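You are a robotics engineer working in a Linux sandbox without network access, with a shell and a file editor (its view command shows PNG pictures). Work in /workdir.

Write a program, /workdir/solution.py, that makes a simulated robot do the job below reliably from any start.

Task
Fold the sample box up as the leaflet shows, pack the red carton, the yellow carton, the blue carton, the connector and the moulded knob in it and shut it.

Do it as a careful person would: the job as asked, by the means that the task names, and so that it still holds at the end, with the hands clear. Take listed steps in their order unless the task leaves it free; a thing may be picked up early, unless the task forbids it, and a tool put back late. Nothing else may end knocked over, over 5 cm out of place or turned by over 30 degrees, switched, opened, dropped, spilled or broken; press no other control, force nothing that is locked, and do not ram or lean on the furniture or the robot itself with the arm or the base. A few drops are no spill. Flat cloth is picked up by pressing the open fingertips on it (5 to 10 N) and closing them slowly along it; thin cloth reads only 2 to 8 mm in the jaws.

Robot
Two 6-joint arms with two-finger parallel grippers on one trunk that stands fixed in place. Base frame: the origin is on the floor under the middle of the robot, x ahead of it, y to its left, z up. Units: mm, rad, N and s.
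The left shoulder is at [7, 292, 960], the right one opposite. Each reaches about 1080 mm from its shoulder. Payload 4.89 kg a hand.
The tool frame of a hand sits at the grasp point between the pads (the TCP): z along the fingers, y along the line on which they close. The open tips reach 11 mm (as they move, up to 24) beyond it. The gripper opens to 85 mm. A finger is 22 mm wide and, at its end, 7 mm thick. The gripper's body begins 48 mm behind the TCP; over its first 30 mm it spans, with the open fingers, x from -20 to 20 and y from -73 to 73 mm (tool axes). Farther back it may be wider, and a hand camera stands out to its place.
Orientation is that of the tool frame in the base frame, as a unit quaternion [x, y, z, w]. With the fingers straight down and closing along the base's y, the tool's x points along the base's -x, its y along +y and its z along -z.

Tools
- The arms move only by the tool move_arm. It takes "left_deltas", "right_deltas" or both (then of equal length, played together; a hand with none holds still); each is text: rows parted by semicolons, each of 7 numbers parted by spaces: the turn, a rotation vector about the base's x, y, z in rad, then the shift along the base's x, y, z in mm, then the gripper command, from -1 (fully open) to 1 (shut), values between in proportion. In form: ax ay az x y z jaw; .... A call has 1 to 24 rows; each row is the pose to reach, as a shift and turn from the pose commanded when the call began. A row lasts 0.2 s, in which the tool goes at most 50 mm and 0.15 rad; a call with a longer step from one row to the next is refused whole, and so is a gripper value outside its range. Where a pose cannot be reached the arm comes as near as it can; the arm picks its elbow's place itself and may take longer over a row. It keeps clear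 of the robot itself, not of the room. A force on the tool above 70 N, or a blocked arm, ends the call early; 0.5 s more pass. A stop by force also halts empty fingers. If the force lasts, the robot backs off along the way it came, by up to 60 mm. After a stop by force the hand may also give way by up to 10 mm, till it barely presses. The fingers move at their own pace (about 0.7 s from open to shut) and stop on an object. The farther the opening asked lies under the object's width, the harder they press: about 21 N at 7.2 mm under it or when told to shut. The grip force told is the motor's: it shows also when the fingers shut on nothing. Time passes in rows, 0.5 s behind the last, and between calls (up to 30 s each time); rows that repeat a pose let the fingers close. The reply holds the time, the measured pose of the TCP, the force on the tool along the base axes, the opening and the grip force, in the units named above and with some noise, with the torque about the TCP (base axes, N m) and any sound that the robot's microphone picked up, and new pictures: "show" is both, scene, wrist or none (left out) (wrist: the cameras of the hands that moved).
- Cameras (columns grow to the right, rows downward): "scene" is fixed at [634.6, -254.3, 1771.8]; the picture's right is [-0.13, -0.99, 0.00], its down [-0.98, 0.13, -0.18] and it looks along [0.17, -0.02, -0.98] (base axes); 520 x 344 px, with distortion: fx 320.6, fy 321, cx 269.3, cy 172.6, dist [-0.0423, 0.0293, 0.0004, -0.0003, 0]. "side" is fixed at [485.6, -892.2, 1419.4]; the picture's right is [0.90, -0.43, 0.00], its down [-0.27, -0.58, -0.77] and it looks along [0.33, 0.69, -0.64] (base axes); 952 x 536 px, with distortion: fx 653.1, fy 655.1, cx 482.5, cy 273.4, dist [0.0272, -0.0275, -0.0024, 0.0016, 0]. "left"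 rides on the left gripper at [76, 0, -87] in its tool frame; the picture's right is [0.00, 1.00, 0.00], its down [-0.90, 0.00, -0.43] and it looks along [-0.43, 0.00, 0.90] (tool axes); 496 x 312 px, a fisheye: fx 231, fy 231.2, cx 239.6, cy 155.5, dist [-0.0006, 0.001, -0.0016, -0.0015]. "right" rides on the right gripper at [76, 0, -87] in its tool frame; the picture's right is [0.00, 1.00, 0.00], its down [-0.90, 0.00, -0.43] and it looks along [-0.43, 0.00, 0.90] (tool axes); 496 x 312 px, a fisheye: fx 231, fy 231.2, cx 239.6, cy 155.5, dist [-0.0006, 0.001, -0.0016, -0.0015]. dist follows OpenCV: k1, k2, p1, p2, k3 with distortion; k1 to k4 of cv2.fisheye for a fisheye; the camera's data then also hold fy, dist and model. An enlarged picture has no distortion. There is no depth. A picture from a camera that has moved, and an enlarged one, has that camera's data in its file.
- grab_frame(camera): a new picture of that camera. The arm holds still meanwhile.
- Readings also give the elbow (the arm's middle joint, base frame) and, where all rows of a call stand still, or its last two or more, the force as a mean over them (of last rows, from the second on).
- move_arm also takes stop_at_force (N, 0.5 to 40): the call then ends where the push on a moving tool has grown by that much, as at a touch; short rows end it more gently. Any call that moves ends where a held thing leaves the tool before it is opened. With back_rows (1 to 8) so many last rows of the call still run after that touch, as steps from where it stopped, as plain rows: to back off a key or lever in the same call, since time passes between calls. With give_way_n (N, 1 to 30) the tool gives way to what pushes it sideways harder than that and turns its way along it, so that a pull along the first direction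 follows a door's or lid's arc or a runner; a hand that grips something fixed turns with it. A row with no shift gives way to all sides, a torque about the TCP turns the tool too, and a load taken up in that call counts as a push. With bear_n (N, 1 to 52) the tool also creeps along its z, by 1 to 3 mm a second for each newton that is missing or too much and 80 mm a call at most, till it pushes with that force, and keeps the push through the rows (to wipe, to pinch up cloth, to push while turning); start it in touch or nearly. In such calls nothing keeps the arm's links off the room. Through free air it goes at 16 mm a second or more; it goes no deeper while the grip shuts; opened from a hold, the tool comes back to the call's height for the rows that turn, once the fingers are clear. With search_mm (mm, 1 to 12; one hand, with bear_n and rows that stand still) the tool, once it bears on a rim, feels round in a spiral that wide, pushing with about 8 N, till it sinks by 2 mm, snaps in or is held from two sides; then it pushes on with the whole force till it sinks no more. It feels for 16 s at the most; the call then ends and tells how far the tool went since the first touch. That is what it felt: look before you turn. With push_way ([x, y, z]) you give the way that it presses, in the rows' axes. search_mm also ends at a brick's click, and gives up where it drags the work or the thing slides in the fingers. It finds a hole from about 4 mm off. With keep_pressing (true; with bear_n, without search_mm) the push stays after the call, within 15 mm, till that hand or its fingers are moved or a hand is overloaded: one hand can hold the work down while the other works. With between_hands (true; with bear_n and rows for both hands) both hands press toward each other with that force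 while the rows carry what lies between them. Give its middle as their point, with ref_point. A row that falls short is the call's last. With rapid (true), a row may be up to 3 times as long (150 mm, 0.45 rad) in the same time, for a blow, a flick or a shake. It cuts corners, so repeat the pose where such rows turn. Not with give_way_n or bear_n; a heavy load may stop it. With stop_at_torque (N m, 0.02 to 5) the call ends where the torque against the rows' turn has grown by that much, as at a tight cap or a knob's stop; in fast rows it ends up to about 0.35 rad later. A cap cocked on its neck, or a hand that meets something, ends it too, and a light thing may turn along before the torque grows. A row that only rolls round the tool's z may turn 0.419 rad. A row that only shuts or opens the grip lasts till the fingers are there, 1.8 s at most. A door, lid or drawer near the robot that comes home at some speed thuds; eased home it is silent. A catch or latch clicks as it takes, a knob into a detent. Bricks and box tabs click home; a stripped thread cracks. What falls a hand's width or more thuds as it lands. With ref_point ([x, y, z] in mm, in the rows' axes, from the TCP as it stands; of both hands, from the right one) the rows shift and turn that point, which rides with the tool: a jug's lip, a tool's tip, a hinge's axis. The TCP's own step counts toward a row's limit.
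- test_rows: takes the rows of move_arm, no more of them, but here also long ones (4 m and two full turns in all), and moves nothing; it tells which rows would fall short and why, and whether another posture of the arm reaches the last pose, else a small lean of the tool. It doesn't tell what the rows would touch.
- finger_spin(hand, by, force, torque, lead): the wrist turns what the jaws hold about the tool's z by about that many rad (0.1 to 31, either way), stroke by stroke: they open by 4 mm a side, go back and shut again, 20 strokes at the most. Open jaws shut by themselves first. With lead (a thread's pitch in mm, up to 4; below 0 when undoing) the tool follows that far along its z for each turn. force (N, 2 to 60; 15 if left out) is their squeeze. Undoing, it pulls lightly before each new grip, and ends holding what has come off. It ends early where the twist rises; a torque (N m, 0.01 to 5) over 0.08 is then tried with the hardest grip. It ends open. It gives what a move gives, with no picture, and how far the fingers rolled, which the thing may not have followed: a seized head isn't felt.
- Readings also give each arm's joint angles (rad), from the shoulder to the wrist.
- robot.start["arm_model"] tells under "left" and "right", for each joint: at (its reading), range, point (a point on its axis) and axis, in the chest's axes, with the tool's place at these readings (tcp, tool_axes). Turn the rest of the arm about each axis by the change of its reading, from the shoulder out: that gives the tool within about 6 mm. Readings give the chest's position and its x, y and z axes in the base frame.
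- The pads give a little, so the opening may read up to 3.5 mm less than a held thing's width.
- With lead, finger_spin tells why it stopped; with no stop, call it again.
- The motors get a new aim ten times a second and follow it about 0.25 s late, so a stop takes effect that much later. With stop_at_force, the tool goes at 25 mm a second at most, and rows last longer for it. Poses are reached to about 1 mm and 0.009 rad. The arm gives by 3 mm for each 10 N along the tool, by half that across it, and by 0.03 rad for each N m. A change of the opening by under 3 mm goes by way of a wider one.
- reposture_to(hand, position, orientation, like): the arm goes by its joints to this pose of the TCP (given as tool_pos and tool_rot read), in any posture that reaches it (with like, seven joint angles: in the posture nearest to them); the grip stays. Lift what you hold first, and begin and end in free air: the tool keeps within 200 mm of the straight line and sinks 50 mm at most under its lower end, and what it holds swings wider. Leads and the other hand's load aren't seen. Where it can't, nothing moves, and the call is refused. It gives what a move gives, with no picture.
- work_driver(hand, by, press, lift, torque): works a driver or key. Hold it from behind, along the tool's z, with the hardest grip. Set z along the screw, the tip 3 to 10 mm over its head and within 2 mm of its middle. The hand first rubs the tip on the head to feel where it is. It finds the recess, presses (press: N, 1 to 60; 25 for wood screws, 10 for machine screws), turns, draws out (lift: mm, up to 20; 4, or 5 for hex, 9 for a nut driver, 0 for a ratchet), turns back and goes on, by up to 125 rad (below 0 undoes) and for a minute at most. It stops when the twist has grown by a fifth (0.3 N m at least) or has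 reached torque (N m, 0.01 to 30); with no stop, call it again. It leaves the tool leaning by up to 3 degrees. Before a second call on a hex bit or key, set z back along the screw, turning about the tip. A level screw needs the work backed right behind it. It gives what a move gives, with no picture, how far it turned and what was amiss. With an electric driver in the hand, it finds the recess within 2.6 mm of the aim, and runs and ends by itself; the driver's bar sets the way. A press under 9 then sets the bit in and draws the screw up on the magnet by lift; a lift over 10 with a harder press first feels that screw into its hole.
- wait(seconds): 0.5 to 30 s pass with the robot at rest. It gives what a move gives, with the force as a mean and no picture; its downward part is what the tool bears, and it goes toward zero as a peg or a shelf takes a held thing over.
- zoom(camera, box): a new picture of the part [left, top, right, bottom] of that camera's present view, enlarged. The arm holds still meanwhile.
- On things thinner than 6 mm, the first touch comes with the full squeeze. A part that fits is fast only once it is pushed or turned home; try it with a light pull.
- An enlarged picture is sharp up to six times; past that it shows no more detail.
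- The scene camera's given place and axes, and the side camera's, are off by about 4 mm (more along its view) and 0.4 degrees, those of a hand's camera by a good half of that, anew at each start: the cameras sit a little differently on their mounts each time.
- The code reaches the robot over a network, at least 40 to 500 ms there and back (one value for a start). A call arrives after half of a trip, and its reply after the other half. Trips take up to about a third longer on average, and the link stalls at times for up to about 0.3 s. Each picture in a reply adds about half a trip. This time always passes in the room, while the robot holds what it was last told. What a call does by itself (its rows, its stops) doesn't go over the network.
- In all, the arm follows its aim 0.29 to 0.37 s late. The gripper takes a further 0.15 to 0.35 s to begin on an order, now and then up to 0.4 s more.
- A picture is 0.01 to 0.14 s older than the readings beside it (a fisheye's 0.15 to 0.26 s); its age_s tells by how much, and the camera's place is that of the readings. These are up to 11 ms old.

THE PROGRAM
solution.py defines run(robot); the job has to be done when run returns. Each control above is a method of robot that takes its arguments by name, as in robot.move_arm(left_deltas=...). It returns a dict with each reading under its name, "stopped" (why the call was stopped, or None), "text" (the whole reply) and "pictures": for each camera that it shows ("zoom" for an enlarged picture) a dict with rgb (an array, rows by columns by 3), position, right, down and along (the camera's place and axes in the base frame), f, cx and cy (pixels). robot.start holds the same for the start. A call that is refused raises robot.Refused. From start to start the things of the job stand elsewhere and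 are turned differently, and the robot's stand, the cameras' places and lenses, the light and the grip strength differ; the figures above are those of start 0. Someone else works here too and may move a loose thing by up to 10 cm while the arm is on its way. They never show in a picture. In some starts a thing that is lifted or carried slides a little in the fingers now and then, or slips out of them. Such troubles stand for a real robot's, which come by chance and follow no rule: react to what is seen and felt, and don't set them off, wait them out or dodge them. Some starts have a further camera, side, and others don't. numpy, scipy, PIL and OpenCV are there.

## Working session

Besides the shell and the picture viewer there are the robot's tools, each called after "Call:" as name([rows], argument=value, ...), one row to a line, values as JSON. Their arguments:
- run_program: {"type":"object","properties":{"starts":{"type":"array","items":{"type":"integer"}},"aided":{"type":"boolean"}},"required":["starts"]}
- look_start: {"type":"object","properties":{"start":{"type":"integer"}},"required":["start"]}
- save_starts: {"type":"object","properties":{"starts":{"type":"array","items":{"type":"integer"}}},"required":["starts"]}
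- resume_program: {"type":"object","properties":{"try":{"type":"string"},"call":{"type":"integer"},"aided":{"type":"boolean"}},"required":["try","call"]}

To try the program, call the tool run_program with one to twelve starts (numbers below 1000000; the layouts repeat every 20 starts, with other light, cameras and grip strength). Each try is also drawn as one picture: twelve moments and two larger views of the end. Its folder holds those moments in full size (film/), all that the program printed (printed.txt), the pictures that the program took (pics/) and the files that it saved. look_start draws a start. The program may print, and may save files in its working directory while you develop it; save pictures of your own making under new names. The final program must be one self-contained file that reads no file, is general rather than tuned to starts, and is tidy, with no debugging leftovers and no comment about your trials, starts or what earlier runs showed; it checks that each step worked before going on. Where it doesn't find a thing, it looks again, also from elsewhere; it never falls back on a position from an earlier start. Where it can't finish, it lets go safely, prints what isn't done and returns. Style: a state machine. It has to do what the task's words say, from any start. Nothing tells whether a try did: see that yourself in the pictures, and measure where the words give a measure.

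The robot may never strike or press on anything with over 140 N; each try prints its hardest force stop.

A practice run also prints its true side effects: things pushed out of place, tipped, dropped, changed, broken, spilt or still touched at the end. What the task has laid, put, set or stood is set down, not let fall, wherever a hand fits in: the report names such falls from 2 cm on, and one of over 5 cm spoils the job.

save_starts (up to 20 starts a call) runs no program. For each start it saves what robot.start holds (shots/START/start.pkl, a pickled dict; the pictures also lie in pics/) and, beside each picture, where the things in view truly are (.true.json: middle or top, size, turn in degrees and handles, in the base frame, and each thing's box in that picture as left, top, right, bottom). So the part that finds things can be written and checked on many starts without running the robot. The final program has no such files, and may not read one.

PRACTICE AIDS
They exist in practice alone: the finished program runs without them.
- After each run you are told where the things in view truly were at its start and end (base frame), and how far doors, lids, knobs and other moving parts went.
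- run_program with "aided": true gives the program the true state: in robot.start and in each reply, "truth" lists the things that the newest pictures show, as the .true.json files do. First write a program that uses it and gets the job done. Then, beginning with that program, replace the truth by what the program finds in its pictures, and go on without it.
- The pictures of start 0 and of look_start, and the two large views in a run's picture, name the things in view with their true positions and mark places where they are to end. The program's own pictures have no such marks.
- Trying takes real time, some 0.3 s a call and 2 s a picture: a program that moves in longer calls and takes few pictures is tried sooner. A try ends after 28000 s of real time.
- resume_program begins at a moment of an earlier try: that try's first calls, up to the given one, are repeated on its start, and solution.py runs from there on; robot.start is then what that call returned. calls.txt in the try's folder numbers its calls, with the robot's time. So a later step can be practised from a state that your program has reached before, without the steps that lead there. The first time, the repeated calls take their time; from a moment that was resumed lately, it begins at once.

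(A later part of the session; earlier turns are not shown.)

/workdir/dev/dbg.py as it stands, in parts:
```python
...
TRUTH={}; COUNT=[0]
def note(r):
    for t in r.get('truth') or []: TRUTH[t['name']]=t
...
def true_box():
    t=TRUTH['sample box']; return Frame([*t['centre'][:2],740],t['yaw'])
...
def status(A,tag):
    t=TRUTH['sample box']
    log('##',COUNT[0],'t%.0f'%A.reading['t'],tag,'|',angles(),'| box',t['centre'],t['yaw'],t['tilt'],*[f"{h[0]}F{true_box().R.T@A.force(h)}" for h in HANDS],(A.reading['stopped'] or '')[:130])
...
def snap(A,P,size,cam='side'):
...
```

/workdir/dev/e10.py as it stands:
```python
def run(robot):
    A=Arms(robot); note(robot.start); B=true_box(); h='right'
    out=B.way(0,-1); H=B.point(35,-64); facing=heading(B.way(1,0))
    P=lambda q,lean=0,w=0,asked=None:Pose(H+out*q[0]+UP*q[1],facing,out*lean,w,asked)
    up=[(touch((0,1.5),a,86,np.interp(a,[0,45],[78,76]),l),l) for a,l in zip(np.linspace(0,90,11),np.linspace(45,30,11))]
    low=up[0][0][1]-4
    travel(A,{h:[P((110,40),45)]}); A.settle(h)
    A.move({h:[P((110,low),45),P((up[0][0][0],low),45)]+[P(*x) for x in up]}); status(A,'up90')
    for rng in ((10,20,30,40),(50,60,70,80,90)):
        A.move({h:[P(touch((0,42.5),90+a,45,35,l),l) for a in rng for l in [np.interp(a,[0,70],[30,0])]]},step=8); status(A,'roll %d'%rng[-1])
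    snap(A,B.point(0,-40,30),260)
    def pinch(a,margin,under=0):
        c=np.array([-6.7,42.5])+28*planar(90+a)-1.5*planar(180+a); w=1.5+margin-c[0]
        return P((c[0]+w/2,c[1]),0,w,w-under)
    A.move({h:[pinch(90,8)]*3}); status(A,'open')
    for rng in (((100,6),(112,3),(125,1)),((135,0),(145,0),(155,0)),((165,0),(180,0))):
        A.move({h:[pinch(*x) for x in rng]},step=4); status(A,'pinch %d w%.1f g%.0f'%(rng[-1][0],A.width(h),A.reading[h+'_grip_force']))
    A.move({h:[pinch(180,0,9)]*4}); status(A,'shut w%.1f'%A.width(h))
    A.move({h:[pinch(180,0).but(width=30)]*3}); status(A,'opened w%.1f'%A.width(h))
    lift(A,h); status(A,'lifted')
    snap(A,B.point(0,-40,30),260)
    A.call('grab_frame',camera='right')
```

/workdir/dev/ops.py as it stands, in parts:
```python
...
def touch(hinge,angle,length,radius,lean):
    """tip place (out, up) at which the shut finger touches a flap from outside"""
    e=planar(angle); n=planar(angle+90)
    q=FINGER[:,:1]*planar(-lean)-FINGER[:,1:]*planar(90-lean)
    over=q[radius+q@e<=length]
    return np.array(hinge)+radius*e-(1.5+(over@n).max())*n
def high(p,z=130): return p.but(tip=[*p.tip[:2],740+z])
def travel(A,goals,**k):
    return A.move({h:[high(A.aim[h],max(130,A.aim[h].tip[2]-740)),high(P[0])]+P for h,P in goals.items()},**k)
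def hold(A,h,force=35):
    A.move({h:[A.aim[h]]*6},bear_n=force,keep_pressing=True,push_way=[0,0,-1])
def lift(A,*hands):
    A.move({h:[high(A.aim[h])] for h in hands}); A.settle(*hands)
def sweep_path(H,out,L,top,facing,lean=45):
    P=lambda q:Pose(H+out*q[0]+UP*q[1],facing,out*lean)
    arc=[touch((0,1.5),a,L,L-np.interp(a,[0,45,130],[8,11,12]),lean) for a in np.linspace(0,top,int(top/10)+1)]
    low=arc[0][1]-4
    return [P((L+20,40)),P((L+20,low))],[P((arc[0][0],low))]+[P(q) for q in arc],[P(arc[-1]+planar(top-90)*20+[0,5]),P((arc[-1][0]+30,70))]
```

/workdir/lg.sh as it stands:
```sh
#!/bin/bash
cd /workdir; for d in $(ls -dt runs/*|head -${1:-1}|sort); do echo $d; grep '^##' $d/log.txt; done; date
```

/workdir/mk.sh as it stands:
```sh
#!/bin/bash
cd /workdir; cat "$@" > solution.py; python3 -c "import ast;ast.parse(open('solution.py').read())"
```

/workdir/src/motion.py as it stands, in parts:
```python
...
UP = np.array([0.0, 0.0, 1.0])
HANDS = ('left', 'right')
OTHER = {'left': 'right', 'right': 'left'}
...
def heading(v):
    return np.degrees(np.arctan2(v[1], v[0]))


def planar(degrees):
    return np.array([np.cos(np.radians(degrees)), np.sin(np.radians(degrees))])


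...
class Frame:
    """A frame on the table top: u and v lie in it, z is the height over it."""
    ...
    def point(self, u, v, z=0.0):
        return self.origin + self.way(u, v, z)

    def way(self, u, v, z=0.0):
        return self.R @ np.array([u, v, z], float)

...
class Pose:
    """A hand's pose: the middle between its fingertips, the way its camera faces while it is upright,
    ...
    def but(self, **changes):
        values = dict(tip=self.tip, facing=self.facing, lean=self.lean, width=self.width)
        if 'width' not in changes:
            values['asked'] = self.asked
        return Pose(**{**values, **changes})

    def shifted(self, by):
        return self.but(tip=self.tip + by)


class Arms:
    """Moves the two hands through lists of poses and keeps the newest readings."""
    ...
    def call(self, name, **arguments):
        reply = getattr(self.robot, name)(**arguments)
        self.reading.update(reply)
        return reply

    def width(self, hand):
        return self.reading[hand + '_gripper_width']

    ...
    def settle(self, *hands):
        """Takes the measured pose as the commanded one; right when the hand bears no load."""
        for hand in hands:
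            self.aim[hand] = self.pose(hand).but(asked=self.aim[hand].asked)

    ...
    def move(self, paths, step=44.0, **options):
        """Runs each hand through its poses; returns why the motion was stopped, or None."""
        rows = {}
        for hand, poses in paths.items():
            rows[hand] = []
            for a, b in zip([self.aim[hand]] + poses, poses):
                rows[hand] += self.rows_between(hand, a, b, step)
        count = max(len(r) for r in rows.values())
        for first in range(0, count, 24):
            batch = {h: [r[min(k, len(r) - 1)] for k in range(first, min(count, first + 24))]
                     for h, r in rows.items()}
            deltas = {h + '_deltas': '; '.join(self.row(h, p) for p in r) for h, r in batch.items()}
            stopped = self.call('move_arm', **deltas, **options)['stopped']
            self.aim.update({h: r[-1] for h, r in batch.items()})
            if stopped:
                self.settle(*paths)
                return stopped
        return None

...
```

```bash
cd /workdir; d=$(ls -dt runs/*|head -1); grep -v '^##' $d/log.txt | cut -c1-250; python3 - <<'E'
exec(open('src/motion.py').read()); exec(open('dev/ops.py').read())
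for a,l in zip(np.linspace(0,90,11),np.linspace(45,30,11)): print(a,touch((0,1.5),a,86,np.interp(a,[0,45],[78,76]),l).round(1))
for a in (10,30,60,90): print(touch((0,42.5),90+a,45,35,np.interp(a,[0,70],[30,0])))
E
```

```text
1 move t 102.5 r p[ 438.  -209.   777.5] F[-0.2 -0.5  1. ] w0.2 q6 -76 
2 move t 103.7 r p[ 438.9 -208.8  741.5] F[0.1 0.1 0.6] w0.2 q6 -76  right hand out of reach, approached as far as the arm can: row 2 (row 2: the arm would meet the robot's body; short by 34.0 mm and 0.0 rad)
3 move t 106.2 r p[ 458.8 -208.8  735.1] F[-13.2  -3.3  -0.4] w0.2 q6 -76 
4 move t 108.3 r p[ 482.4 -207.9  707.5] F[-0.5  1.   2.7] w0.2 q6 -78 
7 move t 110.2 r p[ 459.9 -209.   705. ] F[-0.3 -0.5  1.1] w44.9 q6 -78 
8 move t 112.3 r p[ 460.8 -208.5  692.2] F[0.  0.3 2.2] w32.7 q6 -78 
9 move t 113.8 r p[ 456.  -208.6  682. ] F[-0.3  0.2  1.7] w21.6 q6 -78 
10 move t 115.0 r p[ 450.9 -208.7  677. ] F[ 0.5  0.8 -0.2] w9.6 q6 -77 
11 move t 117.0 r p[ 450.6 -208.5  676.8] F[-0.3 -0.4 -0.2] w0.0 q6 -77 
12 move t 118.5 r p[ 446.3 -208.8  674.2] F[-12.1  -2.8  -2.6] w28.6 q6 -77 
13 move t 119.9 r p[ 451.5 -207.   791.2] F[ 0.4 -0.6  0.5] w30.0 q6 -77 
0.0 [ 78. -28.]
9.0 [ 80.6 -11.6]
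18.0 [80.4  3.9]
27.0 [77.5 18.6]
36.0 [72.3 31.9]
45.0 [65.2 43.8]
54.0 [56.6 54.3]
63.0 [46.5 63.1]
72.0 [31.3 71.2]
81.0 [19.8 75.3]
90.0 [ 7.6 77.5]
[ 0.99674531 78.21568451]
[-12.07763381  75.94149371]
[-28.04229605  63.92931849]
[-35.  44.]
```

View /workdir/runs/018_start8/film.png

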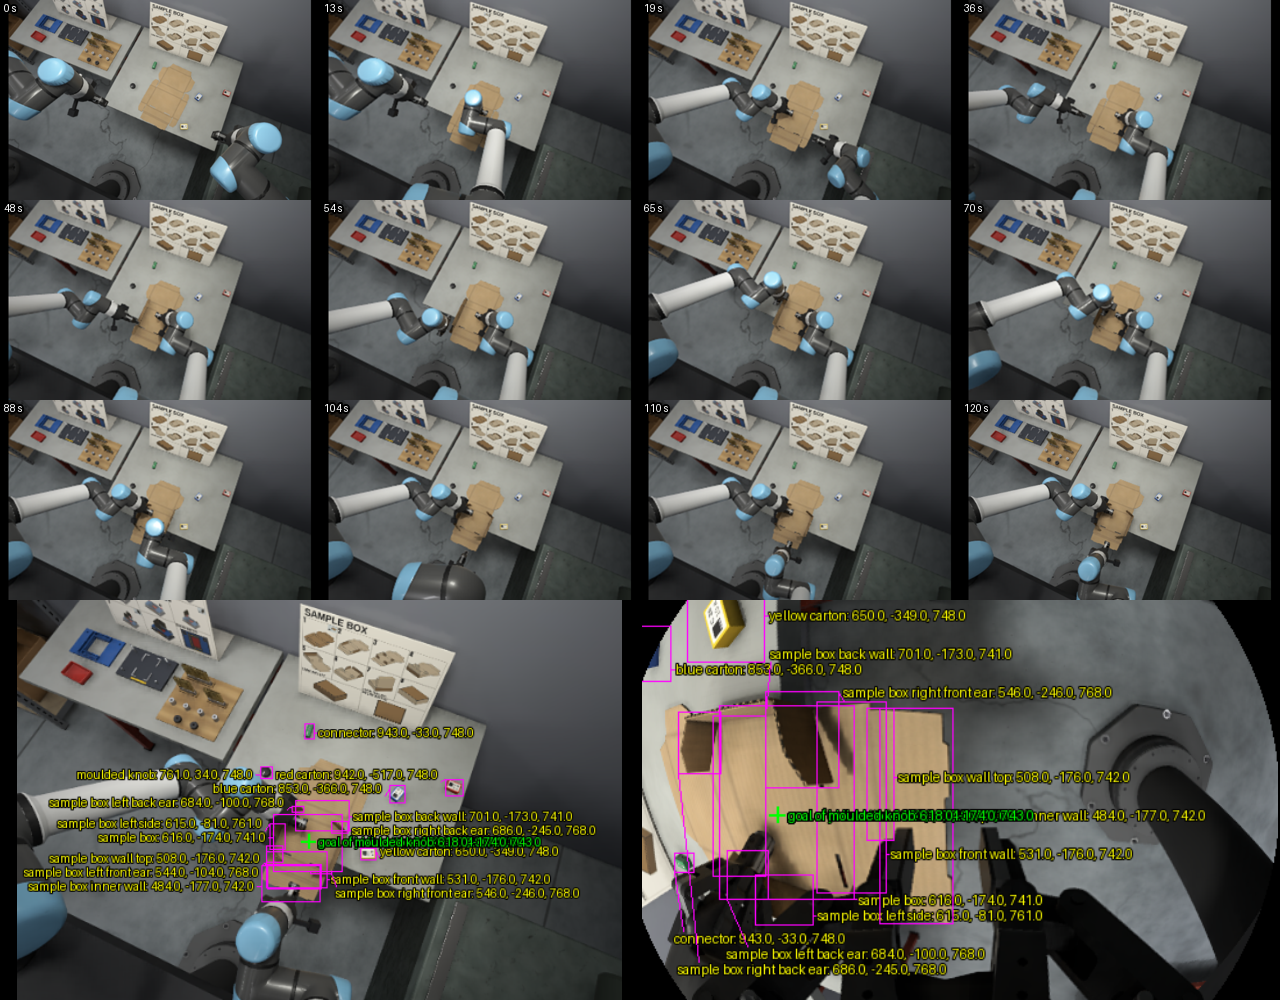

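```bash
cd /workdir; python3 - <<'E'
s=open('src/motion.py').read()
s=s.replace("""            stopped = self.call('move_arm', **deltas, **options)['stopped']
""","""            reply = self.call('move_arm', **deltas, **options)
            stopped = reply['stopped'] or ('out of reach' if 'out of reach' in reply['text'] else None)
""")
open('src/motion.py','w').write(s)
s=open('dev/e10.py').read()
s=s.replace("B=true_box(); h='right'\n","""B=true_box(); h='right'
    travel(A,{h:[Pose(B.point(60,-60,130),B.yaw)]})
    A.move({'left':[A.aim['left'].shifted(B.way(0,72))]},step=15,bear_n=30,keep_pressing=True,push_way=[0,0,-1]); status(A,'shifted'); B=true_box()
""")
s=s.replace("status(A,'up90')","status(A,'up90')\n    if TRUTH['sample box front wall']['now']<60: return")
open('dev/e10.py','w').write(s)
E
./mk.sh src/motion.py dev/dbg.py dev/ops.py dev/e10.py
```

```text
(no output)
```

Call:
resume_program(try="017_start8", call=33, aided=true)

```text
start 8: the program ran to its end; ended at 132 s after 17 calls; force stops 0; side effects: sb box is still touched; sb box inner is still touched; picture: runs/019_start8/film.png
truly, at the start (base frame, mm): sample box middle [744.0, -184.0, 741.0], turned -94.0 degrees; red carton middle [942.0, -517.0, 748.0], turned -93.0 degrees; sample box inside top [745.0, -184.0, 743.0], turned -94.0 degrees; yellow carton middle [650.0, -349.0, 748.0], turned -66.0 degrees; blue carton middle [853.0, -366.0, 748.0], turned -17.0 degrees; connector middle [943.0, -33.0, 748.0], turned 4.0 degrees; moulded knob middle [761.0, 34.0, 748.0], turned 83.0 degrees; sample box left front ear middle [665.0, -71.0, 741.0], turned to -0.0 degrees (shut 90.0, open 0.0); sample box right front ear middle [650.0, -285.0, 741.0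], turned to -0.0 degrees (shut 90.0, open 0.0); sample box left side middle [752.0, -77.0, 741.0], turned to 0.0 degrees (shut 90.0, open 0.0); sample box inner wall middle [612.0, -175.0, 741.0], turned to 0.0 degrees (shut 90.0, open 0.0); sample box wall top middle [635.0, -176.0, 741.0], turned to -0.0 degrees (shut 90.0, open 0.0); sample box right side middle [736.0, -291.0, 741.0], turned to 0.0 degrees (shut 90.0, open 0.0); sample box front wall middle [659.0, -178.0, 741.0], turned to -0.0 degrees (shut 90.0, open 0.0); sample box right back ear middle [820.0, -297.0, 741.0], turned to 0.0 degrees (shut 90.0, open 0.0); sample box left back ear middle [835.0, -84.0, 741.0], turned to 0.0 degrees (shut 90.0, open 0.0)
truly, at the end (base frame, mm): sample box middle [669.0, -174.0, 741.0], turned -92.0 degrees; red carton middle [942.0, -517.0, 748.0], turned -93.0 degrees; sample box inside top [671.0, -174.0, 743.0], turned -92.0 degrees; yellow carton middle [650.0, -349.0, 748.0], turned -66.0 degrees; blue carton middle [853.0, -366.0, 748.0], turned -17.0 degrees; connector middle [943.0, -33.0, 748.0], turned 4.0 degrees; moulded knob middle [761.0, 34.0, 748.0], turned 83.0 degrees; sample box left back ear middle [741.0, -104.0, 767.0], turned to 67.6 degrees (shut 90.0, open 0.0); sample box back wall middle [754.0, -177.0, 741.0], turned to 0.4 degrees (shut 90.0, open 0.0); sample box inner wall middle [577.0, -172.0, 786.0], turned to 13.4 degrees (shut 90.0, open 0.0); sample box left side middle [672.0, -82.0, 761.0], turned to 72.9 degrees (shut 90.0, open 0.0); sample box right front ear middle [601.0, -240.0, 768.0], turned to 78.5 degrees (shut 90.0, open 0.0); sample box wall top middle [569.0, -171.0, 764.0], turned to 70.4 degrees (shut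 90.0, open 0.0); sample box front wall middle [587.0, -172.0, 751.0], turned to 28.1 degrees (shut 90.0, open 0.0); sample box right side middle [666.0, -266.0, 761.0], turned to 75.0 degrees (shut 90.0, open 0.0); sample box right back ear middle [736.0, -247.0, 767.0], turned to 70.5 degrees (shut 90.0, open 0.0)
truly, parts that move: sample box left front ear turns from 90 (shut) to 0 (open) degrees: -0 at the start, -0 to 138.5 on the way, 104.5 at the end; sample box right front ear turns from 90 (shut) to 0 (open) degrees: -0 at the start, -0 to 138.5 on the way, 78.5 at the end; sample box left side turns from 90 (shut) to 0 (open) degrees: 0 at the start, 0 to 77.1 on the way, 72.9 at the end; sample box inner wall turns from 90 (shut) to 0 (open) degrees: 0 at the start, 0 to 18.2 on the way, 13.4 at the end; sample box wall top turns from 90 (shut) to 0 (open) degrees: -0 at the start, -0.1 to 70.4 on the way, 70.4 at the end; sample box right side turns from 90 (shut) to 0 (open) degrees: 0 at the start, 0 to 78.4 on the way, 75 at the end; sample box front wall turns from 90 (shut) to 0 (open) degrees: -0 at the start, -0.2 to 101.6 on the way, 28.1 at the end; sample box right back ear turns from 90 (shut) to 0 (open) degrees: 0 at the start, 0 to 70.9 on the way, 70.5 at the end
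```

```bash
cd /workdir; ./lg.sh; d=$(ls -dt runs/*|head -1); grep -i -E 'click|sound|heard|reach' $d/log.txt; ls $d/pics
```

```text
runs/019_start8
## 2 t103 shifted | Ls70 Rs71 LF66 RF65 LB68 RB71 | box [667.0, -174.0, 741.0] -92.0 0 lF[  0.9 -11.   28.9] rF[-0.   0.8  0.3] 
## 4 t110 up90 | Ls65 Rs71 LF86 RF86 LB68 RB71 fw82 wt8 iw7 | box [668.0, -174.0, 741.0] -92.0 0 lF[ 0.7 -6.6 29.7] rF[ 0.3 -1.4 -0.4] 
## 5 t112 roll 40 | Ls65 Rs66 LF108 RF109 LB68 RB71 fw98 wt12 iw10 | box [669.0, -174.0, 741.0] -92.0 0 lF[ 1.3 -4.4 29.5] rF[-0.6 -2.8  1.3] 
## 6 t114 roll 90 | Ls71 Rs71 LF136 RF136 LB68 RB71 fw102 wt50 iw14 | box [669.0, -174.0, 741.0] -91.0 0 lF[ 1.6 -4.7 29. ] rF[-1.   0.1 17.2] 
## 9 t116 open | Ls72 Rs72 LF138 RF138 LB68 RB71 fw101 wt55 iw14 | box [669.0, -174.0, 741.0] -92.0 0 lF[ 1.3 -4.  28.5] rF[ 0.9  2.1 12.6] 
## 10 t119 pinch 125 w36.4 g3 | Ls75 Rs76 LF116 RF115 LB68 RB71 fw93 wt59 iw6 | box [669.0, -174.0, 741.0] -92.0 0 lF[ 1.8 -3.9 27.9] rF[-0.8 -0.2  6.3] 
## 11 t121 pinch 155 w34.6 g17 | Ls75 Rs76 LF110 RF109 LB68 RB71 fw88 wt62 iw10 | box [669.0, -174.0, 741.0] -92.0 0 lF[ 2.7 -4.4 29.9] rF[ 0.4 -0.4 21.8] 
## 12 t122 pinch 180 w35.7 g20 | Ls76 Rs77 LF104 RF102 LB68 RB71 fw82 wt66 iw15 | box [669.0, -174.0, 741.0] -92.0 0 lF[ 1.3 -4.1 30.3] rF[ 2.4  1.  25.9] 
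## 13 t128 shut w35.7 | Ls76 Rs78 LF104 RF101 LB68 RB71 fw80 wt69 iw15 | box [669.0, -174.0, 741.0] -92.0 0 lF[ 1.8 -3.1 29.7] rF[ 1.4 -0.7 24.7] 
## 14 t130 opened w37.1 | Ls77 Rs78 LF104 RF101 LB68 RB71 fw80 wt68 iw18 | box [669.0, -174.0, 741.0] -92.0 0 lF[ 2.2 -2.9 29.9] rF[ 0.9  2.  20.3] 
## 15 t132 lifted | Ls73 Rs75 LF104 RF79 LB68 RB70 fw30 wt70 iw14 | box [669.0, -174.0, 741.0] -92.0 0 lF[ 2.3 -0.3 28. ] rF[-0.7  0.6  3.2] stopped in row 3 (right hand): the held thing left the tool; the commanded pose is now the measured one
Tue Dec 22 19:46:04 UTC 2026
058_side.json
058_side.png
059_zoom.json
059_zoom.png
069_zoom.json
069_zoom.png
070_right.json
070_right.png
```

```bash
cd /workdir; cat > dev/e11.py <<'E'
def run(robot):
    A=Arms(robot); note(robot.start); XF=591
    k={296:0,344:1,399:2}[int(robot.start['pictures']['scene']['f'])]
    STOP,ETOP=[(147,155),(154,160),(160,165)][k]
    B=true_box(); goal=Frame([XF+12,-170,740],-90)
    for k in range(3):
        B=true_box()
        if np.linalg.norm(B.origin-goal.origin)<13 and abs(B.yaw-goal.yaw)<2: break
        P=lambda F:Pose(F.point(0,60,4),F.yaw-90,width=50)
        travel(A,{'right':[P(B).shifted(UP*5)]}); A.settle('right')
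        A.move({'right':[P(B)]*3+[P(goal).shifted(0.04*(goal.origin-B.origin))]*2},step=15,bear_n=12,push_way=[0,0,-1])
        A.move({'right':[A.aim['right'].shifted(UP*30)]}); A.settle('right'); status(A,'drag')
    B=true_box(); back=B.yaw-90
    def holder(s,v=32): return Pose(B.point(-25*s,v,9),back,B.way(-25*s,0))
    def ears(h,s):
        for e in (-1,1):
            B=true_box()
            H=B.point(s*88,e*60.7,0); a,b=B.way(0,e),B.way(-s,0)
            def P(ang,gap=0):
                c,sn=planar(ang); sup=13*abs(c)+12*abs(sn)+1.5+gap
                return Pose(H+(a*c+b*sn)*30-(b*c-a*sn)*sup+UP*18,heading(B.way(s,0)))
            A.move({h:[high(A.aim[h],70),high(P(0,14),70),P(0,14)]+[P(x) for x in np.linspace(0,ETOP,11)]})
            A.call('wait',seconds=2); status(A,'ear held')
            A.move({h:[P(125),P(100),P(75),high(P(75),70)]})
        status(A,'ears free')
    for h,s in (('right',1),('left',-1)):
        B=true_box()
        pre,arc,post=sweep_path(B.point(86.5*s,-47),B.way(s,0),41.5,STOP,back)
        travel(A,{OTHER[h]:[holder(s)],h:pre[:1]}); hold(A,OTHER[h]); A.settle(h)
        A.move({h:pre[1:]+arc})
        A.call('wait',seconds=5); status(A,'side held')
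        A.move({h:arc[::-3][1:4]+[high(arc[::-3][3],70)]}); status(A,'side free')
        if s==-1: ears(h,s)
        lift(A,*HANDS)
    B=true_box()
    travel(A,{'left':[holder(1,20)],'right':[Pose(B.point(120,-90,70),B.yaw)]}); hold(A,'left'); A.settle('right')
    ears('right',1); h='right'
    travel(A,{h:[Pose(B.point(60,-60,130),B.yaw)]})
    A.move({'left':[A.aim['left'].shifted(B.way(0,80))]},step=15,bear_n=20,push_way=[0,0,-1]); status(A,'shifted')
    A.move({'left':[A.aim['left'].shifted(UP*25)]}); A.settle('left'); B=true_box()
    A.move({'left':[holder(1)]}); hold(A,'left'); status(A,'holding')
    front(A)
def front(A):
    B=true_box(); h='right'
    out=B.way(0,-1); H=B.point(35,-64); facing=heading(B.way(1,0))
    P=lambda q,lean=0,w=0,asked=None:Pose(H+out*q[0]+UP*q[1],facing,out*lean,w,asked)
    up=[(touch((0,1.5),a,86,np.interp(a,[0,45],[78,76]),l),l) for a,l in zip(np.linspace(0,90,11),np.linspace(45,30,11))]
    low=up[0][0][1]-4
    travel(A,{h:[P((110,40),45)]}); A.settle(h)
    A.move({h:[P((110,low),45),P((up[0][0][0],low),45)]+[P(*x) for x in up]}); status(A,'up90')
    if TRUTH['sample box front wall']['now']<60: return
    for rng in ((10,20,30,40),(50,60,70,80,90)):
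        A.move({h:[P(touch((0,42.5),90+a,45,35,l),l) for a in rng for l in [np.interp(a,[0,70],[30,0])]]},step=8); status(A,'roll %d'%rng[-1])
    def pinch(a,margin,under=0):
        c=np.array([-6.7,42.5])+28*planar(90+a)-1.5*planar(180+a); w=1.5+margin-c[0]
        return P((c[0]+w/2,c[1]),0,w,w-under)
    A.move({h:[pinch(90,8)]*3}); status(A,'open')
    for rng in (((100,6),(112,3),(125,1)),((135,0),(145,0),(155,0)),((165,0),(180,0))):
        A.move({h:[pinch(*x) for x in rng]},step=4); status(A,'pinch %d w%.1f g%.0f'%(rng[-1][0],A.width(h),A.reading[h+'_grip_force']))
    A.move({h:[pinch(180,0,9)]*4}); status(A,'shut w%.1f'%A.width(h))
    A.move({h:[pinch(180,0).but(width=30)]*3}); status(A,'opened w%.1f'%A.width(h))
    lift(A,h); status(A,'lifted')
    snap(A,B.point(0,-40,30),260)
    A.call('grab_frame',camera='right')
E
./mk.sh src/motion.py dev/dbg.py dev/ops.py dev/e11.py
```

```text
(no output)
```

Call:
run_program(starts=[8,28,48], aided=true)

```text
start 8: the program ran to its end; ended at 127 s after 48 calls; force stops 0; side effects: sb box is still touched; sb box left side is still touched; picture: runs/020_start8/film.png
truly, at the start (base frame, mm): sample box middle [744.0, -184.0, 741.0], turned -94.0 degrees; red carton middle [942.0, -517.0, 748.0], turned -93.0 degrees; sample box inside top [745.0, -184.0, 743.0], turned -94.0 degrees; yellow carton middle [650.0, -349.0, 748.0], turned -66.0 degrees; blue carton middle [853.0, -366.0, 748.0], turned -17.0 degrees; connector middle [943.0, -33.0, 748.0], turned 4.0 degrees; moulded knob middle [761.0, 34.0, 748.0], turned 83.0 degrees; sample box left front ear middle [665.0, -71.0, 741.0], turned to -0.0 degrees (shut 90.0, open 0.0); sample box right front ear middle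 [650.0, -285.0, 741.0], turned to -0.0 degrees (shut 90.0, open 0.0); sample box left side middle [752.0, -77.0, 741.0], turned to 0.0 degrees (shut 90.0, open 0.0); sample box inner wall middle [612.0, -175.0, 741.0], turned to 0.0 degrees (shut 90.0, open 0.0); sample box wall top middle [635.0, -176.0, 741.0], turned to -0.0 degrees (shut 90.0, open 0.0); sample box right side middle [736.0, -291.0, 741.0], turned to 0.0 degrees (shut 90.0, open 0.0); sample box front wall middle [659.0, -178.0, 741.0], turned to -0.0 degrees (shut 90.0, open 0.0); sample box right back ear middle [820.0, -297.0, 741.0], turned to 0.0 degrees (shut 90.0, open 0.0); sample box left back ear middle [835.0, -84.0, 741.0], turned to 0.0 degrees (shut 90.0, open 0.0)
truly, at the end (base frame, mm): sample box middle [687.0, -179.0, 741.0], turned -93.0 degrees; red carton middle [942.0, -517.0, 748.0], turned -93.0 degrees; sample box inside top [688.0, -179.0, 743.0], turned -93.0 degrees; yellow carton middle [650.0, -349.0, 748.0], turned -66.0 degrees; blue carton middle [853.0, -366.0, 748.0], turned -17.0 degrees; connector middle [943.0, -33.0, 748.0], turned 4.0 degrees; moulded knob middle [761.0, 34.0, 748.0], turned 83.0 degrees; sample box left back ear middle [755.0, -114.0, 766.0], turned to 79.8 degrees (shut 90.0, open 0.0); sample box left side middle [691.0, -88.0, 762.0], turned to 78.0 degrees (shut 90.0, open 0.0); sample box back wall middle [771.0, -183.0, 741.0], turned to 0.3 degrees (shut 90.0, open 0.0); sample box inner wall middle [602.0, -175.0, 801.0], turned to 18.5 degrees (shut 90.0, open 0.0); sample box left front ear middle [625.0, -110.0, 767.0], turned to 80.6 degrees (shut 90.0, open 0.0); sample box right back ear middle [748.0, -249.0, 765.0],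 turned to 80.6 degrees (shut 90.0, open 0.0); sample box front wall middle [611.0, -175.0, 758.0], turned to 53.7 degrees (shut 90.0, open 0.0); sample box wall top middle [598.0, -175.0, 778.0], turned to 30.9 degrees (shut 90.0, open 0.0); sample box right side middle [682.0, -269.0, 762.0], turned to 79.9 degrees (shut 90.0, open 0.0)
truly, parts that move: sample box left front ear turns from 90 (shut) to 0 (open) degrees: -0 at the start, -6.3 to 144.3 on the way, 80.6 at the end; sample box right front ear turns from 90 (shut) to 0 (open) degrees: -0 at the start, -5.4 to 142.6 on the way, 93.6 at the end; sample box left side turns from 90 (shut) to 0 (open) degrees: 0 at the start, 0 to 137.2 on the way, 78 at the end; sample box inner wall turns from 90 (shut) to 0 (open) degrees: 0 at the start, 0 to 43.1 on the way, 18.5 at the end; sample box wall top turns from 90 (shut) to 0 (open) degrees: -0 at the start, -0.1 to 60 on the way, 30.9 at the end; sample box right side turns from 90 (shut) to 0 (open) degrees: 0 at the start, 0 to 136.9 on the way, 79.9 at the end; sample box front wall turns from 90 (shut) to 0 (open) degrees: -0 at the start, -1.2 to 97.4 on the way, 53.7 at the end; sample box right back ear turns from 90 (shut) to 0 (open) degrees: 0 at the start, -5.3 to 144.7 on the way, 80.6 at the end

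start 28: the program ran to its end; ended at 133 s after 51 calls; force stops 0; side effects: sb box is still touched; sb box inner is still touched; picture: runs/020_start28/film.png
truly, at the start (base frame, mm): sample box middle [744.0, -184.0, 741.0], turned -94.0 degrees; red carton middle [942.0, -517.0, 748.0], turned -93.0 degrees; sample box inside top [745.0, -184.0, 743.0], turned -94.0 degrees; yellow carton middle [650.0, -349.0, 748.0], turned -66.0 degrees; blue carton middle [853.0, -366.0, 748.0], turned -17.0 degrees; connector middle [943.0, -33.0, 748.0], turned 5.0 degrees; moulded knob middle [761.0, 34.0, 748.0], turned 83.0 degrees; sample box left front ear middle [665.0, -71.0, 741.0], turned to -0.0 degrees (shut 90.0, open 0.0); sample box right front ear middle [650.0, -284.0, 741.0], turned to -0.0 degrees (shut 90.0, open 0.0); sample box left side middle [752.0, -77.0, 741.0], turned to 0.0 degrees (shut 90.0, open 0.0); sample box inner wall middle [612.0, -174.0, 741.0], turned to 0.0 degrees (shut 90.0, open 0.0); sample box wall top middle [635.0, -176.0, 741.0], turned to -0.0 degrees (shut 90.0, open 0.0); sample box front wall middle [659.0, -178.0, 741.0], turned to -0.0 degrees (shut 90.0, open 0.0); sample box right side middle [736.0, -291.0, 741.0], turned to 0.0 degrees (shut 90.0, open 0.0); sample box left back ear middle [835.0, -84.0, 741.0], turned to 0.0 degrees (shut 90.0, open 0.0); black thumb nut middle [812.0, 314.0, 754.0], turned -180.0 degrees
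truly, at the end (base frame, mm): sample box middle [680.0, -176.0, 741.0], turned -93.0 degrees; red carton middle [942.0, -517.0, 748.0], turned -93.0 degrees; sample box inside top [682.0, -176.0, 743.0], turned -93.0 degrees; yellow carton middle [690.0, -407.0, 748.0], turned -66.0 degrees; blue carton middle [853.0, -366.0, 748.0], turned -17.0 degrees; connector middle [943.0, -33.0, 748.0], turned 5.0 degrees; moulded knob middle [761.0, 34.0, 748.0], turned 83.0 degrees; sample box left back ear middle [747.0, -111.0, 766.0], turned to 82.6 degrees (shut 90.0, open 0.0); sample box inner wall middle [595.0, -172.0, 787.0], turned to 56.0 degrees (shut 90.0, open 0.0); sample box right front ear middle [614.0, -237.0, 765.0], turned to 84.2 degrees (shut 90.0, open 0.0); sample box left side middle [684.0, -85.0, 762.0], turned to 77.9 degrees (shut 90.0, open 0.0); sample box wall top middle [582.0, -172.0, 769.0], turned to 40.2 degrees (shut 90.0, open 0.0); sample box back wall middle [765.0, -180.0, 741.0], turned to 0.3 degrees (shut 90.0, open 0.0); sample box front wall middle [600.0, -172.0, 754.0], turned to 35.7 degrees (shut 90.0, open 0.0); sample box right side middle [676.0, -265.0, 762.0], turned to 81.5 degrees (shut 90.0, open 0.0); sample box left front ear middle [620.0, -107.0, 767.0], turned to 84.4 degrees (shut 90.0, open 0.0)
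truly, parts that move: sample box left front ear turns from 90 (shut) to 0 (open) degrees: -0 at the start, -12.5 to 149.8 on the way, 84.4 at the end; sample box right front ear turns from 90 (shut) to 0 (open) degrees: -0 at the start, -12.7 to 147.8 on the way, 84.2 at the end; sample box left side turns from 90 (shut) to 0 (open) degrees: 0 at the start, 0 to 140.2 on the way, 77.9 at the end; sample box inner wall turns from 90 (shut) to 0 (open) degrees: 0 at the start, 0 to 68.3 on the way, 56 at the end; sample box wall top turns from 90 (shut) to 0 (open) degrees: -0 at the start, -0.1 to 55.1 on the way, 40.2 at the end; sample box front wall turns from 90 (shut) to 0 (open) degrees: -0 at the start, -1.5 to 95.8 on the way, 35.7 at the end; sample box right side turns from 90 (shut) to 0 (open) degrees: 0 at the start, 0 to 140.4 on the way, 81.5 at the end; sample box left back ear turns from 90 (shut) to 0 (open) degrees: 0 at the start, -12.5 to 147.7 on the way, 82.6 at the end

start 48: the program ran to its end; ended at 142 s after 51 calls; force stops 0; side effects: sb box is still touched; sb box inner is still touched; sb box left side is still touched; picture: runs/020_start48/film.png
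truly, at the start (base frame, mm): sample box middle [744.0, -184.0, 741.0], turned -94.0 degrees; red carton middle [942.0, -517.0, 748.0], turned -93.0 degrees; sample box inside top [745.0, -184.0, 743.0], turned -94.0 degrees; yellow carton middle [650.0, -349.0, 748.0], turned -66.0 degrees; blue carton middle [853.0, -366.0, 748.0], turned -17.0 degrees; connector middle [943.0, -33.0, 748.0], turned 5.0 degrees; moulded knob middle [761.0, 34.0, 748.0], turned 83.0 degrees; sample box right front ear middle [650.0, -284.0, 741.0], turned to -0.0 degrees (shut 90.0, open 0.0); sample box inner wall middle [612.0, -174.0, 741.0], turned to 0.0 degrees (shut 90.0, open 0.0); sample box right side middle [736.0, -291.0, 741.0], turned to 0.0 degrees (shut 90.0, open 0.0); sample box wall top middle [635.0, -176.0, 741.0], turned to -0.0 degrees (shut 90.0, open 0.0); sample box front wall middle [659.0, -178.0, 741.0], turned to -0.0 degrees (shut 90.0, open 0.0); sample box right back ear middle [820.0, -297.0, 741.0], turned to 0.0 degrees (shut 90.0, open 0.0); sample box left front ear middle [665.0, -71.0, 741.0], turned to -0.0 degrees (shut 90.0, open 0.0); sample box back wall middle [828.0, -190.0, 741.0], turned to -0.0 degrees (shut 90.0, open 0.0); sample box left side middle [752.0, -77.0, 741.0], turned to 0.0 degrees (shut 90.0, open 0.0)
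truly, at the end (base frame, mm): sample box middle [722.0, -190.0, 741.0], turned -90.0 degrees; red carton middle [942.0, -517.0, 748.0], turned -93.0 degrees; sample box inside top [724.0, -190.0, 743.0], turned -90.0 degrees; yellow carton middle [650.0, -349.0, 748.0], turned -66.0 degrees; blue carton middle [853.0, -366.0, 748.0], turned -17.0 degrees; connector middle [943.0, -33.0, 748.0], turned 5.0 degrees; moulded knob middle [761.0, 34.0, 748.0], turned 83.0 degrees; sample box inner wall middle [653.0, -190.0, 788.0], turned to 30.2 degrees (shut 90.0, open 0.0); sample box left back ear middle [784.0, -122.0, 766.0], turned to 86.7 degrees (shut 90.0, open 0.0); sample box right front ear middle [656.0, -256.0, 767.0], turned to 77.6 degrees (shut 90.0, open 0.0); sample box wall top middle [634.0, -190.0, 776.0], turned to 71.3 degrees (shut 90.0, open 0.0); sample box front wall middle [645.0, -190.0, 757.0], turned to 50.6 degrees (shut 90.0, open 0.0); sample box left side middle [722.0, -99.0, 762.0], turned to 77.7 degrees (shut 90.0, open 0.0); sample box back wall middle [807.0, -190.0, 741.0], turned to 0.3 degrees (shut 90.0, open 0.0); sample box right side middle [722.0, -281.0, 762.0], turned to 78.3 degrees (shut 90.0, open 0.0); sample box left front ear middle [656.0, -124.0, 767.0], turned to 77.5 degrees (shut 90.0, open 0.0)
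truly, parts that move: sample box right front ear turns from 90 (shut) to 0 (open) degrees: -0 at the start, -26.8 to 124.9 on the way, 77.6 at the end; sample box inner wall turns from 90 (shut) to 0 (open) degrees: 0 at the start, 0 to 37.3 on the way, 30.2 at the end; sample box right side turns from 90 (shut) to 0 (open) degrees: 0 at the start, 0 to 145.7 on the way, 78.3 at the end; sample box wall top turns from 90 (shut) to 0 (open) degrees: -0 at the start, -0 to 71.3 on the way, 71.3 at the end; sample box front wall turns from 90 (shut) to 0 (open) degrees: -0 at the start, -20.5 to 99 on the way, 50.6 at the end; sample box right back ear turns from 90 (shut) to 0 (open) degrees: 0 at the start, -27.1 to 154 on the way, 87.9 at the end; sample box left front ear turns from 90 (shut) to 0 (open) degrees: -0 at the start, -21.3 to 124.6 on the way, 77.5 at the end; sample box back wall turns from 90 (shut) to 0 (open) degrees: -0 at the start, -0 to 0.7 on the way, 0.3 at the end
```

```bash
cd /workdir; ./lg.sh 3 | sed 's/| box.*lF/lF/'; for d in $(ls -dt runs/*|head -3); do grep -i -E 'click|sound|heard|reach' $d/log.txt; done
```

```text
runs/020_start28
## 3 t8 drag |  lF[-0.3  0.5  0. ] rF[ 0.2  0.  -0.4] 
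## 6 t15 drag |  lF[-0.2 -0.1  0. ] rF[-0.8  0.5 -0.4] stopped in row 1 (right hand): the held thing left the tool; the commanded pose is now the measured one
## 10 t30 side held | Rs140 RF-13 RB-13 lF[-3.9 -4.5 33.3] rF[4.2 0.2 7.8] 
## 11 t32 side free | Rs82 lF[-2.6 -4.1 31.9] rF[-0.2 -0.2  0.5] 
## 16 t49 side held | Ls140 Rs80 LF-12 LB-12 lF[-3.9  0.   8.3] rF[ 1.5 -4.  33.2] 
## 17 t52 side free | Ls82 Rs80 lF[ 0.3  0.5 -0.3] rF[ 0.9 -2.3 34. ] 
## 20 t62 ear held | Ls78 Rs80 LF149 lF[ 0.9 -0.2  0.6] rF[ 1.2 -1.9 33.6] 
## 23 t71 ear held | Ls80 Rs80 LF84 LB148 lF[ 0.9  0.2 -0.4] rF[ 0.  -1.6 35.9] 
## 24 t73 ears free | Ls78 Rs80 LF84 LB83 lF[-0.8  0.8 -0.8] rF[-0.4 -0.5 34.7] 
## 29 t90 ear held | Ls78 Rs79 LF84 RF147 LB83 lF[-1.9 -4.1 35. ] rF[-0.7 -0.1 -0.2] 
## 32 t99 ear held | Ls78 Rs79 LF84 RF84 LB83 RB150 lF[-1.4 -2.7 34.7] rF[ 1.   0.7 -0.3] 
## 33 t101 ears free | Ls78 Rs77 LF84 RF84 LB83 RB84 lF[-2.2 -2.7 34.8] rF[ 0.6 -0.2 -1. ] 
## 35 t105 shifted | Ls78 Rs77 LF84 RF84 LB83 RB84 lF[-0.6 -8.5 20.1] rF[-0.5 -0.1  0.1] 
## 38 t110 holding | Ls78 Rs77 LF84 RF84 LB83 RB84 lF[ -4.6 -10.9  34.8] rF[0.9 0.  0.5] 
## 40 t116 up90 | Ls78 Rs77 LF88 RF88 LB83 RB84 fw83 wt6 iw6 lF[-2.  -7.  34.4] rF[ 0.7 -1.6 -0.9] 
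## 41 t119 roll 40 | Ls77 Rs77 LF113 RF112 LB83 RB84 fw95 wt15 iw13 lF[-2.  -5.9 34.6] rF[-1. -2.  3.] 
## 42 t121 roll 90 | Ls77 Rs76 LF119 RF122 LB83 RB84 fw96 wt52 iw22 lF[-1.3 -4.6 33.8] rF[-0.6 -4.  16. ] 
## 43 t122 open | Ls79 Rs79 LF120 RF122 LB83 RB84 fw94 wt55 iw24 lF[-0.9 -4.6 33.7] rF[-1.1  1.3 10.3] 
## 44 t124 pinch 125 w35.8 g10 | Ls80 Rs80 LF120 RF121 LB83 RB84 fw94 wt47 iw41 lF[-0.7 -3.  33.5] rF[ 0.6  8.  34.9] 
## 45 t126 pinch 155 w25.4 g18 | Ls81 Rs81 LF119 RF121 LB83 RB84 fw94 wt42 iw50 lF[ 1.4 -2.3 34.8] rF[ 3.5  5.3 57.5] 
## 46 t127 pinch 180 w23.7 g25 | Ls81 Rs81 LF118 RF120 LB83 RB84 fw93 wt40 iw54 lF[-0.5 -3.8 34.6] rF[ 2.2 15.5 60. ] 
## 47 t129 shut w23.7 | Ls82 Rs82 LF116 RF118 LB83 RB84 fw92 wt40 iw56 lF[ 0.3 -3.1 35.9] rF[ 2.5 12.8 60. ] 
## 48 t130 opened w40.8 | Ls81 Rs82 LF88 RF87 LB83 RB84 fw76 wt39 iw68 lF[-0.3 -4.  35.5] rF[-1.1 -3.   8.3] 
## 49 t132 lifted | Ls78 Rs82 LF84 RF84 LB83 RB84 fw41 wt46 iw63 lF[-1.1  0.  32.7] rF[0.6 0.2 3.2] stopped in row 3 (right hand): the held thing left the tool; the commanded pose is now the measured one
runs/020_start48
## 3 t9 drag |  lF[-0.4  0.5  0.3] rF[ 0.  -0.3 -0.7] stopped in row 1 (right hand): the held thing left the tool; the commanded pose is now the measured one
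## 6 t15 drag |  lF[ 0.5 -0.4  0.3] rF[1.1 0.5 0.2] 
## 10 t31 side held | Rs146 RF-27 RB-27 lF[-4.1 -4.5 34.3] rF[ 6.5 -0.9  9.2] 
## 11 t33 side free | Rs85 RF-11 RB-11 lF[-3.9 -5.  34.1] rF[-0.7  0.2  0.2] 
## 16 t50 side held | Ls144 Rs76 LF-21 RF-11 LB-21 RB-11 lF[-5.7 -2.9  8.6] rF[ 4.5 -0.3 33.1] 
## 17 t52 side free | Ls84 Rs76 LF-8 RF-11 LB-8 RB-11 lF[ 0.1 -0.4 -0.7] rF[ 3.9 -2.4 34.5] 
## 20 t63 ear held | Ls87 Rs76 LF112 RF-11 LB-8 RB-11 fw-6 lF[ 0.8 -2.4  0.4] rF[ 5.6 10.1 35.5] 
## 23 t72 ear held | Ls79 Rs76 LF61 RF-11 LB154 RB-11 fw-6 lF[ 1.4 -0.3 -0.4] rF[ 2.9  6.1 36.2] 
## 24 t74 ears free | Ls78 Rs76 LF61 RF-11 LB87 RB-11 fw-6 lF[ 0.1 -0.3  0.4] rF[ 3.6  5.7 36.1] 
## 29 t90 ear held | Ls77 Rs89 LF61 RF109 LB87 RB-11 fw-7 lF[-7.5  9.7 35.6] rF[ 0.1 -1.4  1.1] 
## 32 t101 ear held | Ls77 Rs79 LF61 RF60 LB87 RB154 fw-7 lF[-6.4  7.6 36.8] rF[-0.1 -0.6 -0.3] 
## 33 t103 ears free | Ls77 Rs78 LF61 RF60 LB87 RB88 fw-7 lF[-4.9  6.7 36.5] rF[-0.1  0.6 -0.2] 
## 35 t108 shifted | Ls77 Rs78 LF61 RF60 LB87 RB88 lF[-1.6 -7.6 19.6] rF[-0.1  0.   0.5] 
## 38 t113 holding | Ls77 Rs78 LF61 RF60 LB87 RB88 lF[-2.5 -8.6 33. ] rF[ 0.4 -0.5 -0.8] 
## 40 t120 up90 | Ls69 Rs78 LF87 RF87 LB87 RB88 fw84 wt7 iw6 lF[-2.8 -7.1 36. ] rF[ 1.1 -2.5 -0.8] 
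## 41 t122 roll 40 | Ls69 Rs69 LF106 RF106 LB87 RB88 fw96 wt14 iw11 lF[-2.4 -6.2 35.9] rF[-0.9 -2.1  3.3] 
## 42 t124 roll 90 | Ls72 Rs72 LF125 RF125 LB87 RB88 fw99 wt40 iw27 lF[-2.1 -4.9 33.9] rF[ 1.5 -4.3 17.3] 
## 43 t126 open | Ls75 Rs76 LF112 RF112 LB87 RB88 fw95 wt44 iw24 lF[-2.  -5.3 34.7] rF[0.6 0.2 6.5] 
## 44 t129 pinch 125 w38.0 g1 | Ls77 Rs78 LF104 RF104 LB87 RB88 fw93 wt44 iw22 lF[-1.6 -5.2 35.3] rF[ 0.1 -1.8  6. ] 
## 45 t131 pinch 155 w40.2 g4 | Ls77 Rs78 LF98 RF95 LB87 RB88 fw89 wt45 iw27 lF[-0.9 -4.6 34.3] rF[0.1 1.3 9.3] 
## 46 t132 pinch 180 w40.8 g4 | Ls78 Rs78 LF88 RF87 LB87 RB88 fw81 wt48 iw36 lF[-0.7 -5.4 35.5] rF[0.6 2.4 8.8] 
## 47 t139 shut w40.8 | Ls78 Rs78 LF87 RF87 LB87 RB88 fw80 wt50 iw36 lF[-0.2 -3.8 35.2] rF[0.  0.2 7.7] 
## 48 t140 opened w41.0 | Ls78 Rs78 LF87 RF87 LB87 RB88 fw79 wt50 iw37 lF[-0.8 -3.5 34.9] rF[1.  0.7 8.1] 
## 49 t141 lifted | Ls78 Rs78 LF77 RF78 LB87 RB88 fw51 wt71 iw30 lF[-2.  -3.1 35.3] rF[ 0.4 -4.1 18.6] stopped in row 3 (right hand): the held thing left the tool; the commanded pose is now the measured one
runs/020_start8
## 3 t8 drag |  lF[ 0.7 -0.3 -0.2] rF[ 0.3 -0.2 -0.3] 
## 7 t24 side held | Rs137 RF-5 RB-5 lF[-4.4 -6.  35.2] rF[ 3.2 -0.2  5.4] 
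## 8 t26 side free | Rs80 lF[-4.3 -5.6 34.7] rF[-0.   0.3 -0.9] 
## 13 t44 side held | Ls137 Rs79 LF-6 LB-6 lF[-4.4  0.6  3.8] rF[ 2.1 -4.2 34.4] 
## 14 t46 side free | Ls80 Rs79 lF[ 0.3  0.8 -0.2] rF[ 1.6 -4.8 34.1] 
## 17 t56 ear held | Ls77 Rs79 LF144 lF[ 0.3 -0.4 -0.2] rF[ 1.4 -2.4 33.8] 
## 20 t66 ear held | Ls78 Rs79 LF80 LB143 lF[0.9 0.6 0.6] rF[-0.  -3.1 33.3] 
## 21 t67 ears free | Ls76 Rs79 LF80 LB80 lF[ 0.5  0.4 -0.1] rF[ 0.5 -2.8 33.4] 
## 26 t83 ear held | Ls76 Rs77 LF80 RF142 LB80 lF[-3.2 -4.4 32.2] rF[-0.1 -0.4 -0.2] 
## 29 t93 ear held | Ls76 Rs77 LF80 RF81 LB80 RB145 lF[-0.7 -4.1 34.8] rF[-0.5  0.8  0.4] 
## 30 t94 ears free | Ls76 Rs76 LF80 RF81 LB80 RB81 lF[-1.9 -2.  34.9] rF[-0.3  0.4  0. ] 
## 32 t99 shifted | Ls76 Rs76 LF80 RF80 LB80 RB81 lF[-1.4 -7.1 19.6] rF[ 0.5 -0.3  1.1] 
## 35 t103 holding | Ls76 Rs76 LF80 RF80 LB80 RB81 lF[ -3.6 -10.9  35. ] rF[-0.   0.8  0.6] 
## 37 t109 up90 | Ls76 Rs76 LF88 RF88 LB80 RB81 fw84 wt7 iw6 lF[-1.2 -5.6 33.4] rF[-0.1 -0.2 -0.2] 
## 38 t112 roll 40 | Ls75 Rs74 LF115 RF114 LB80 RB81 fw96 wt15 iw12 lF[-0.7 -5.1 33.6] rF[-1.3 -3.3  2.6] 
## 39 t114 roll 90 | Ls75 Rs75 LF123 RF123 LB80 RB81 fw97 wt48 iw22 lF[-1.  -6.5 33.2] rF[ 0.2 -4.9 16.5] 
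## 40 t115 open | Ls76 Rs75 LF124 RF124 LB80 RB81 fw96 wt50 iw23 lF[-2.3 -6.4 36.3] rF[ 3.   2.7 11.8] 
## 41 t118 pinch 125 w36.1 g3 | Ls78 Rs79 LF109 RF108 LB80 RB81 fw93 wt53 iw16 lF[-2.4 -6.3 36. ] rF[ 1.  -1.2  6.1] 
## 42 t120 pinch 155 w30.0 g24 | Ls78 Rs78 LF109 RF109 LB80 RB81 fw93 wt52 iw19 lF[-1.4 -4.7 34.5] rF[-1.4 -2.9 20.9] 
## 43 t121 pinch 180 w30.6 g23 | Ls78 Rs79 LF104 RF103 LB80 RB81 fw89 wt58 iw17 lF[-1.7 -5.7 35.8] rF[-0.2  0.1  1.9] stopped in row 2 (right hand): the held thing left the tool; the commanded pose is now the measured one
## 44 t123 shut w31.2 | Ls79 Rs80 LF102 RF101 LB80 RB81 fw87 wt60 iw19 lF[-1.6 -5.4 33.9] rF[ 1.2  4.  26.3] 
## 45 t124 opened w35.8 | Ls79 Rs80 LF99 RF94 LB80 RB81 fw85 wt51 iw43 lF[-1.1 -6.6 34.7] rF[-0.3  3.9 12.4] 
## 46 t127 lifted | Ls78 Rs80 LF81 RF94 LB80 RB81 fw54 wt31 iw18 lF[-1.1 -5.3 34.9] rF[ 0.1 -0.6  0.4] 
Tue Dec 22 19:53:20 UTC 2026
```

```bash
cd /workdir
python3 - <<'E'
s=open('dev/e11.py').read()
f=s[s.index('def front'):]
open('dev/e12.py','w').write('''def run(robot):
    A=Arms(robot); note(robot.start); B=true_box(); back=B.yaw-90
    G=lambda u,z,w,asked=None:Pose(B.point(u,12,z),back,width=w,asked=asked)
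    travel(A,{'left':[G(-92,60,32)],'right':[Pose(B.point(60,-150,130),B.yaw)]}); A.settle('left')
    A.move({'left':[G(-92,7,32),G(-86.5,6,3,0),G(-86.5,6,3,0),G(-86.5,6,3,0)]}); status(A,'pinched w%.1f'%A.width('left'))
    hold(A,'left',30); status(A,'holding')
    front(A)
'''+f.replace("B.point(35,-64)","B.point(30,-64)").replace("step=4)","step=4,stop_at_force=25)"))
E
./mk.sh src/motion.py dev/dbg.py dev/ops.py dev/e12.py
```

```text
(no output)
```

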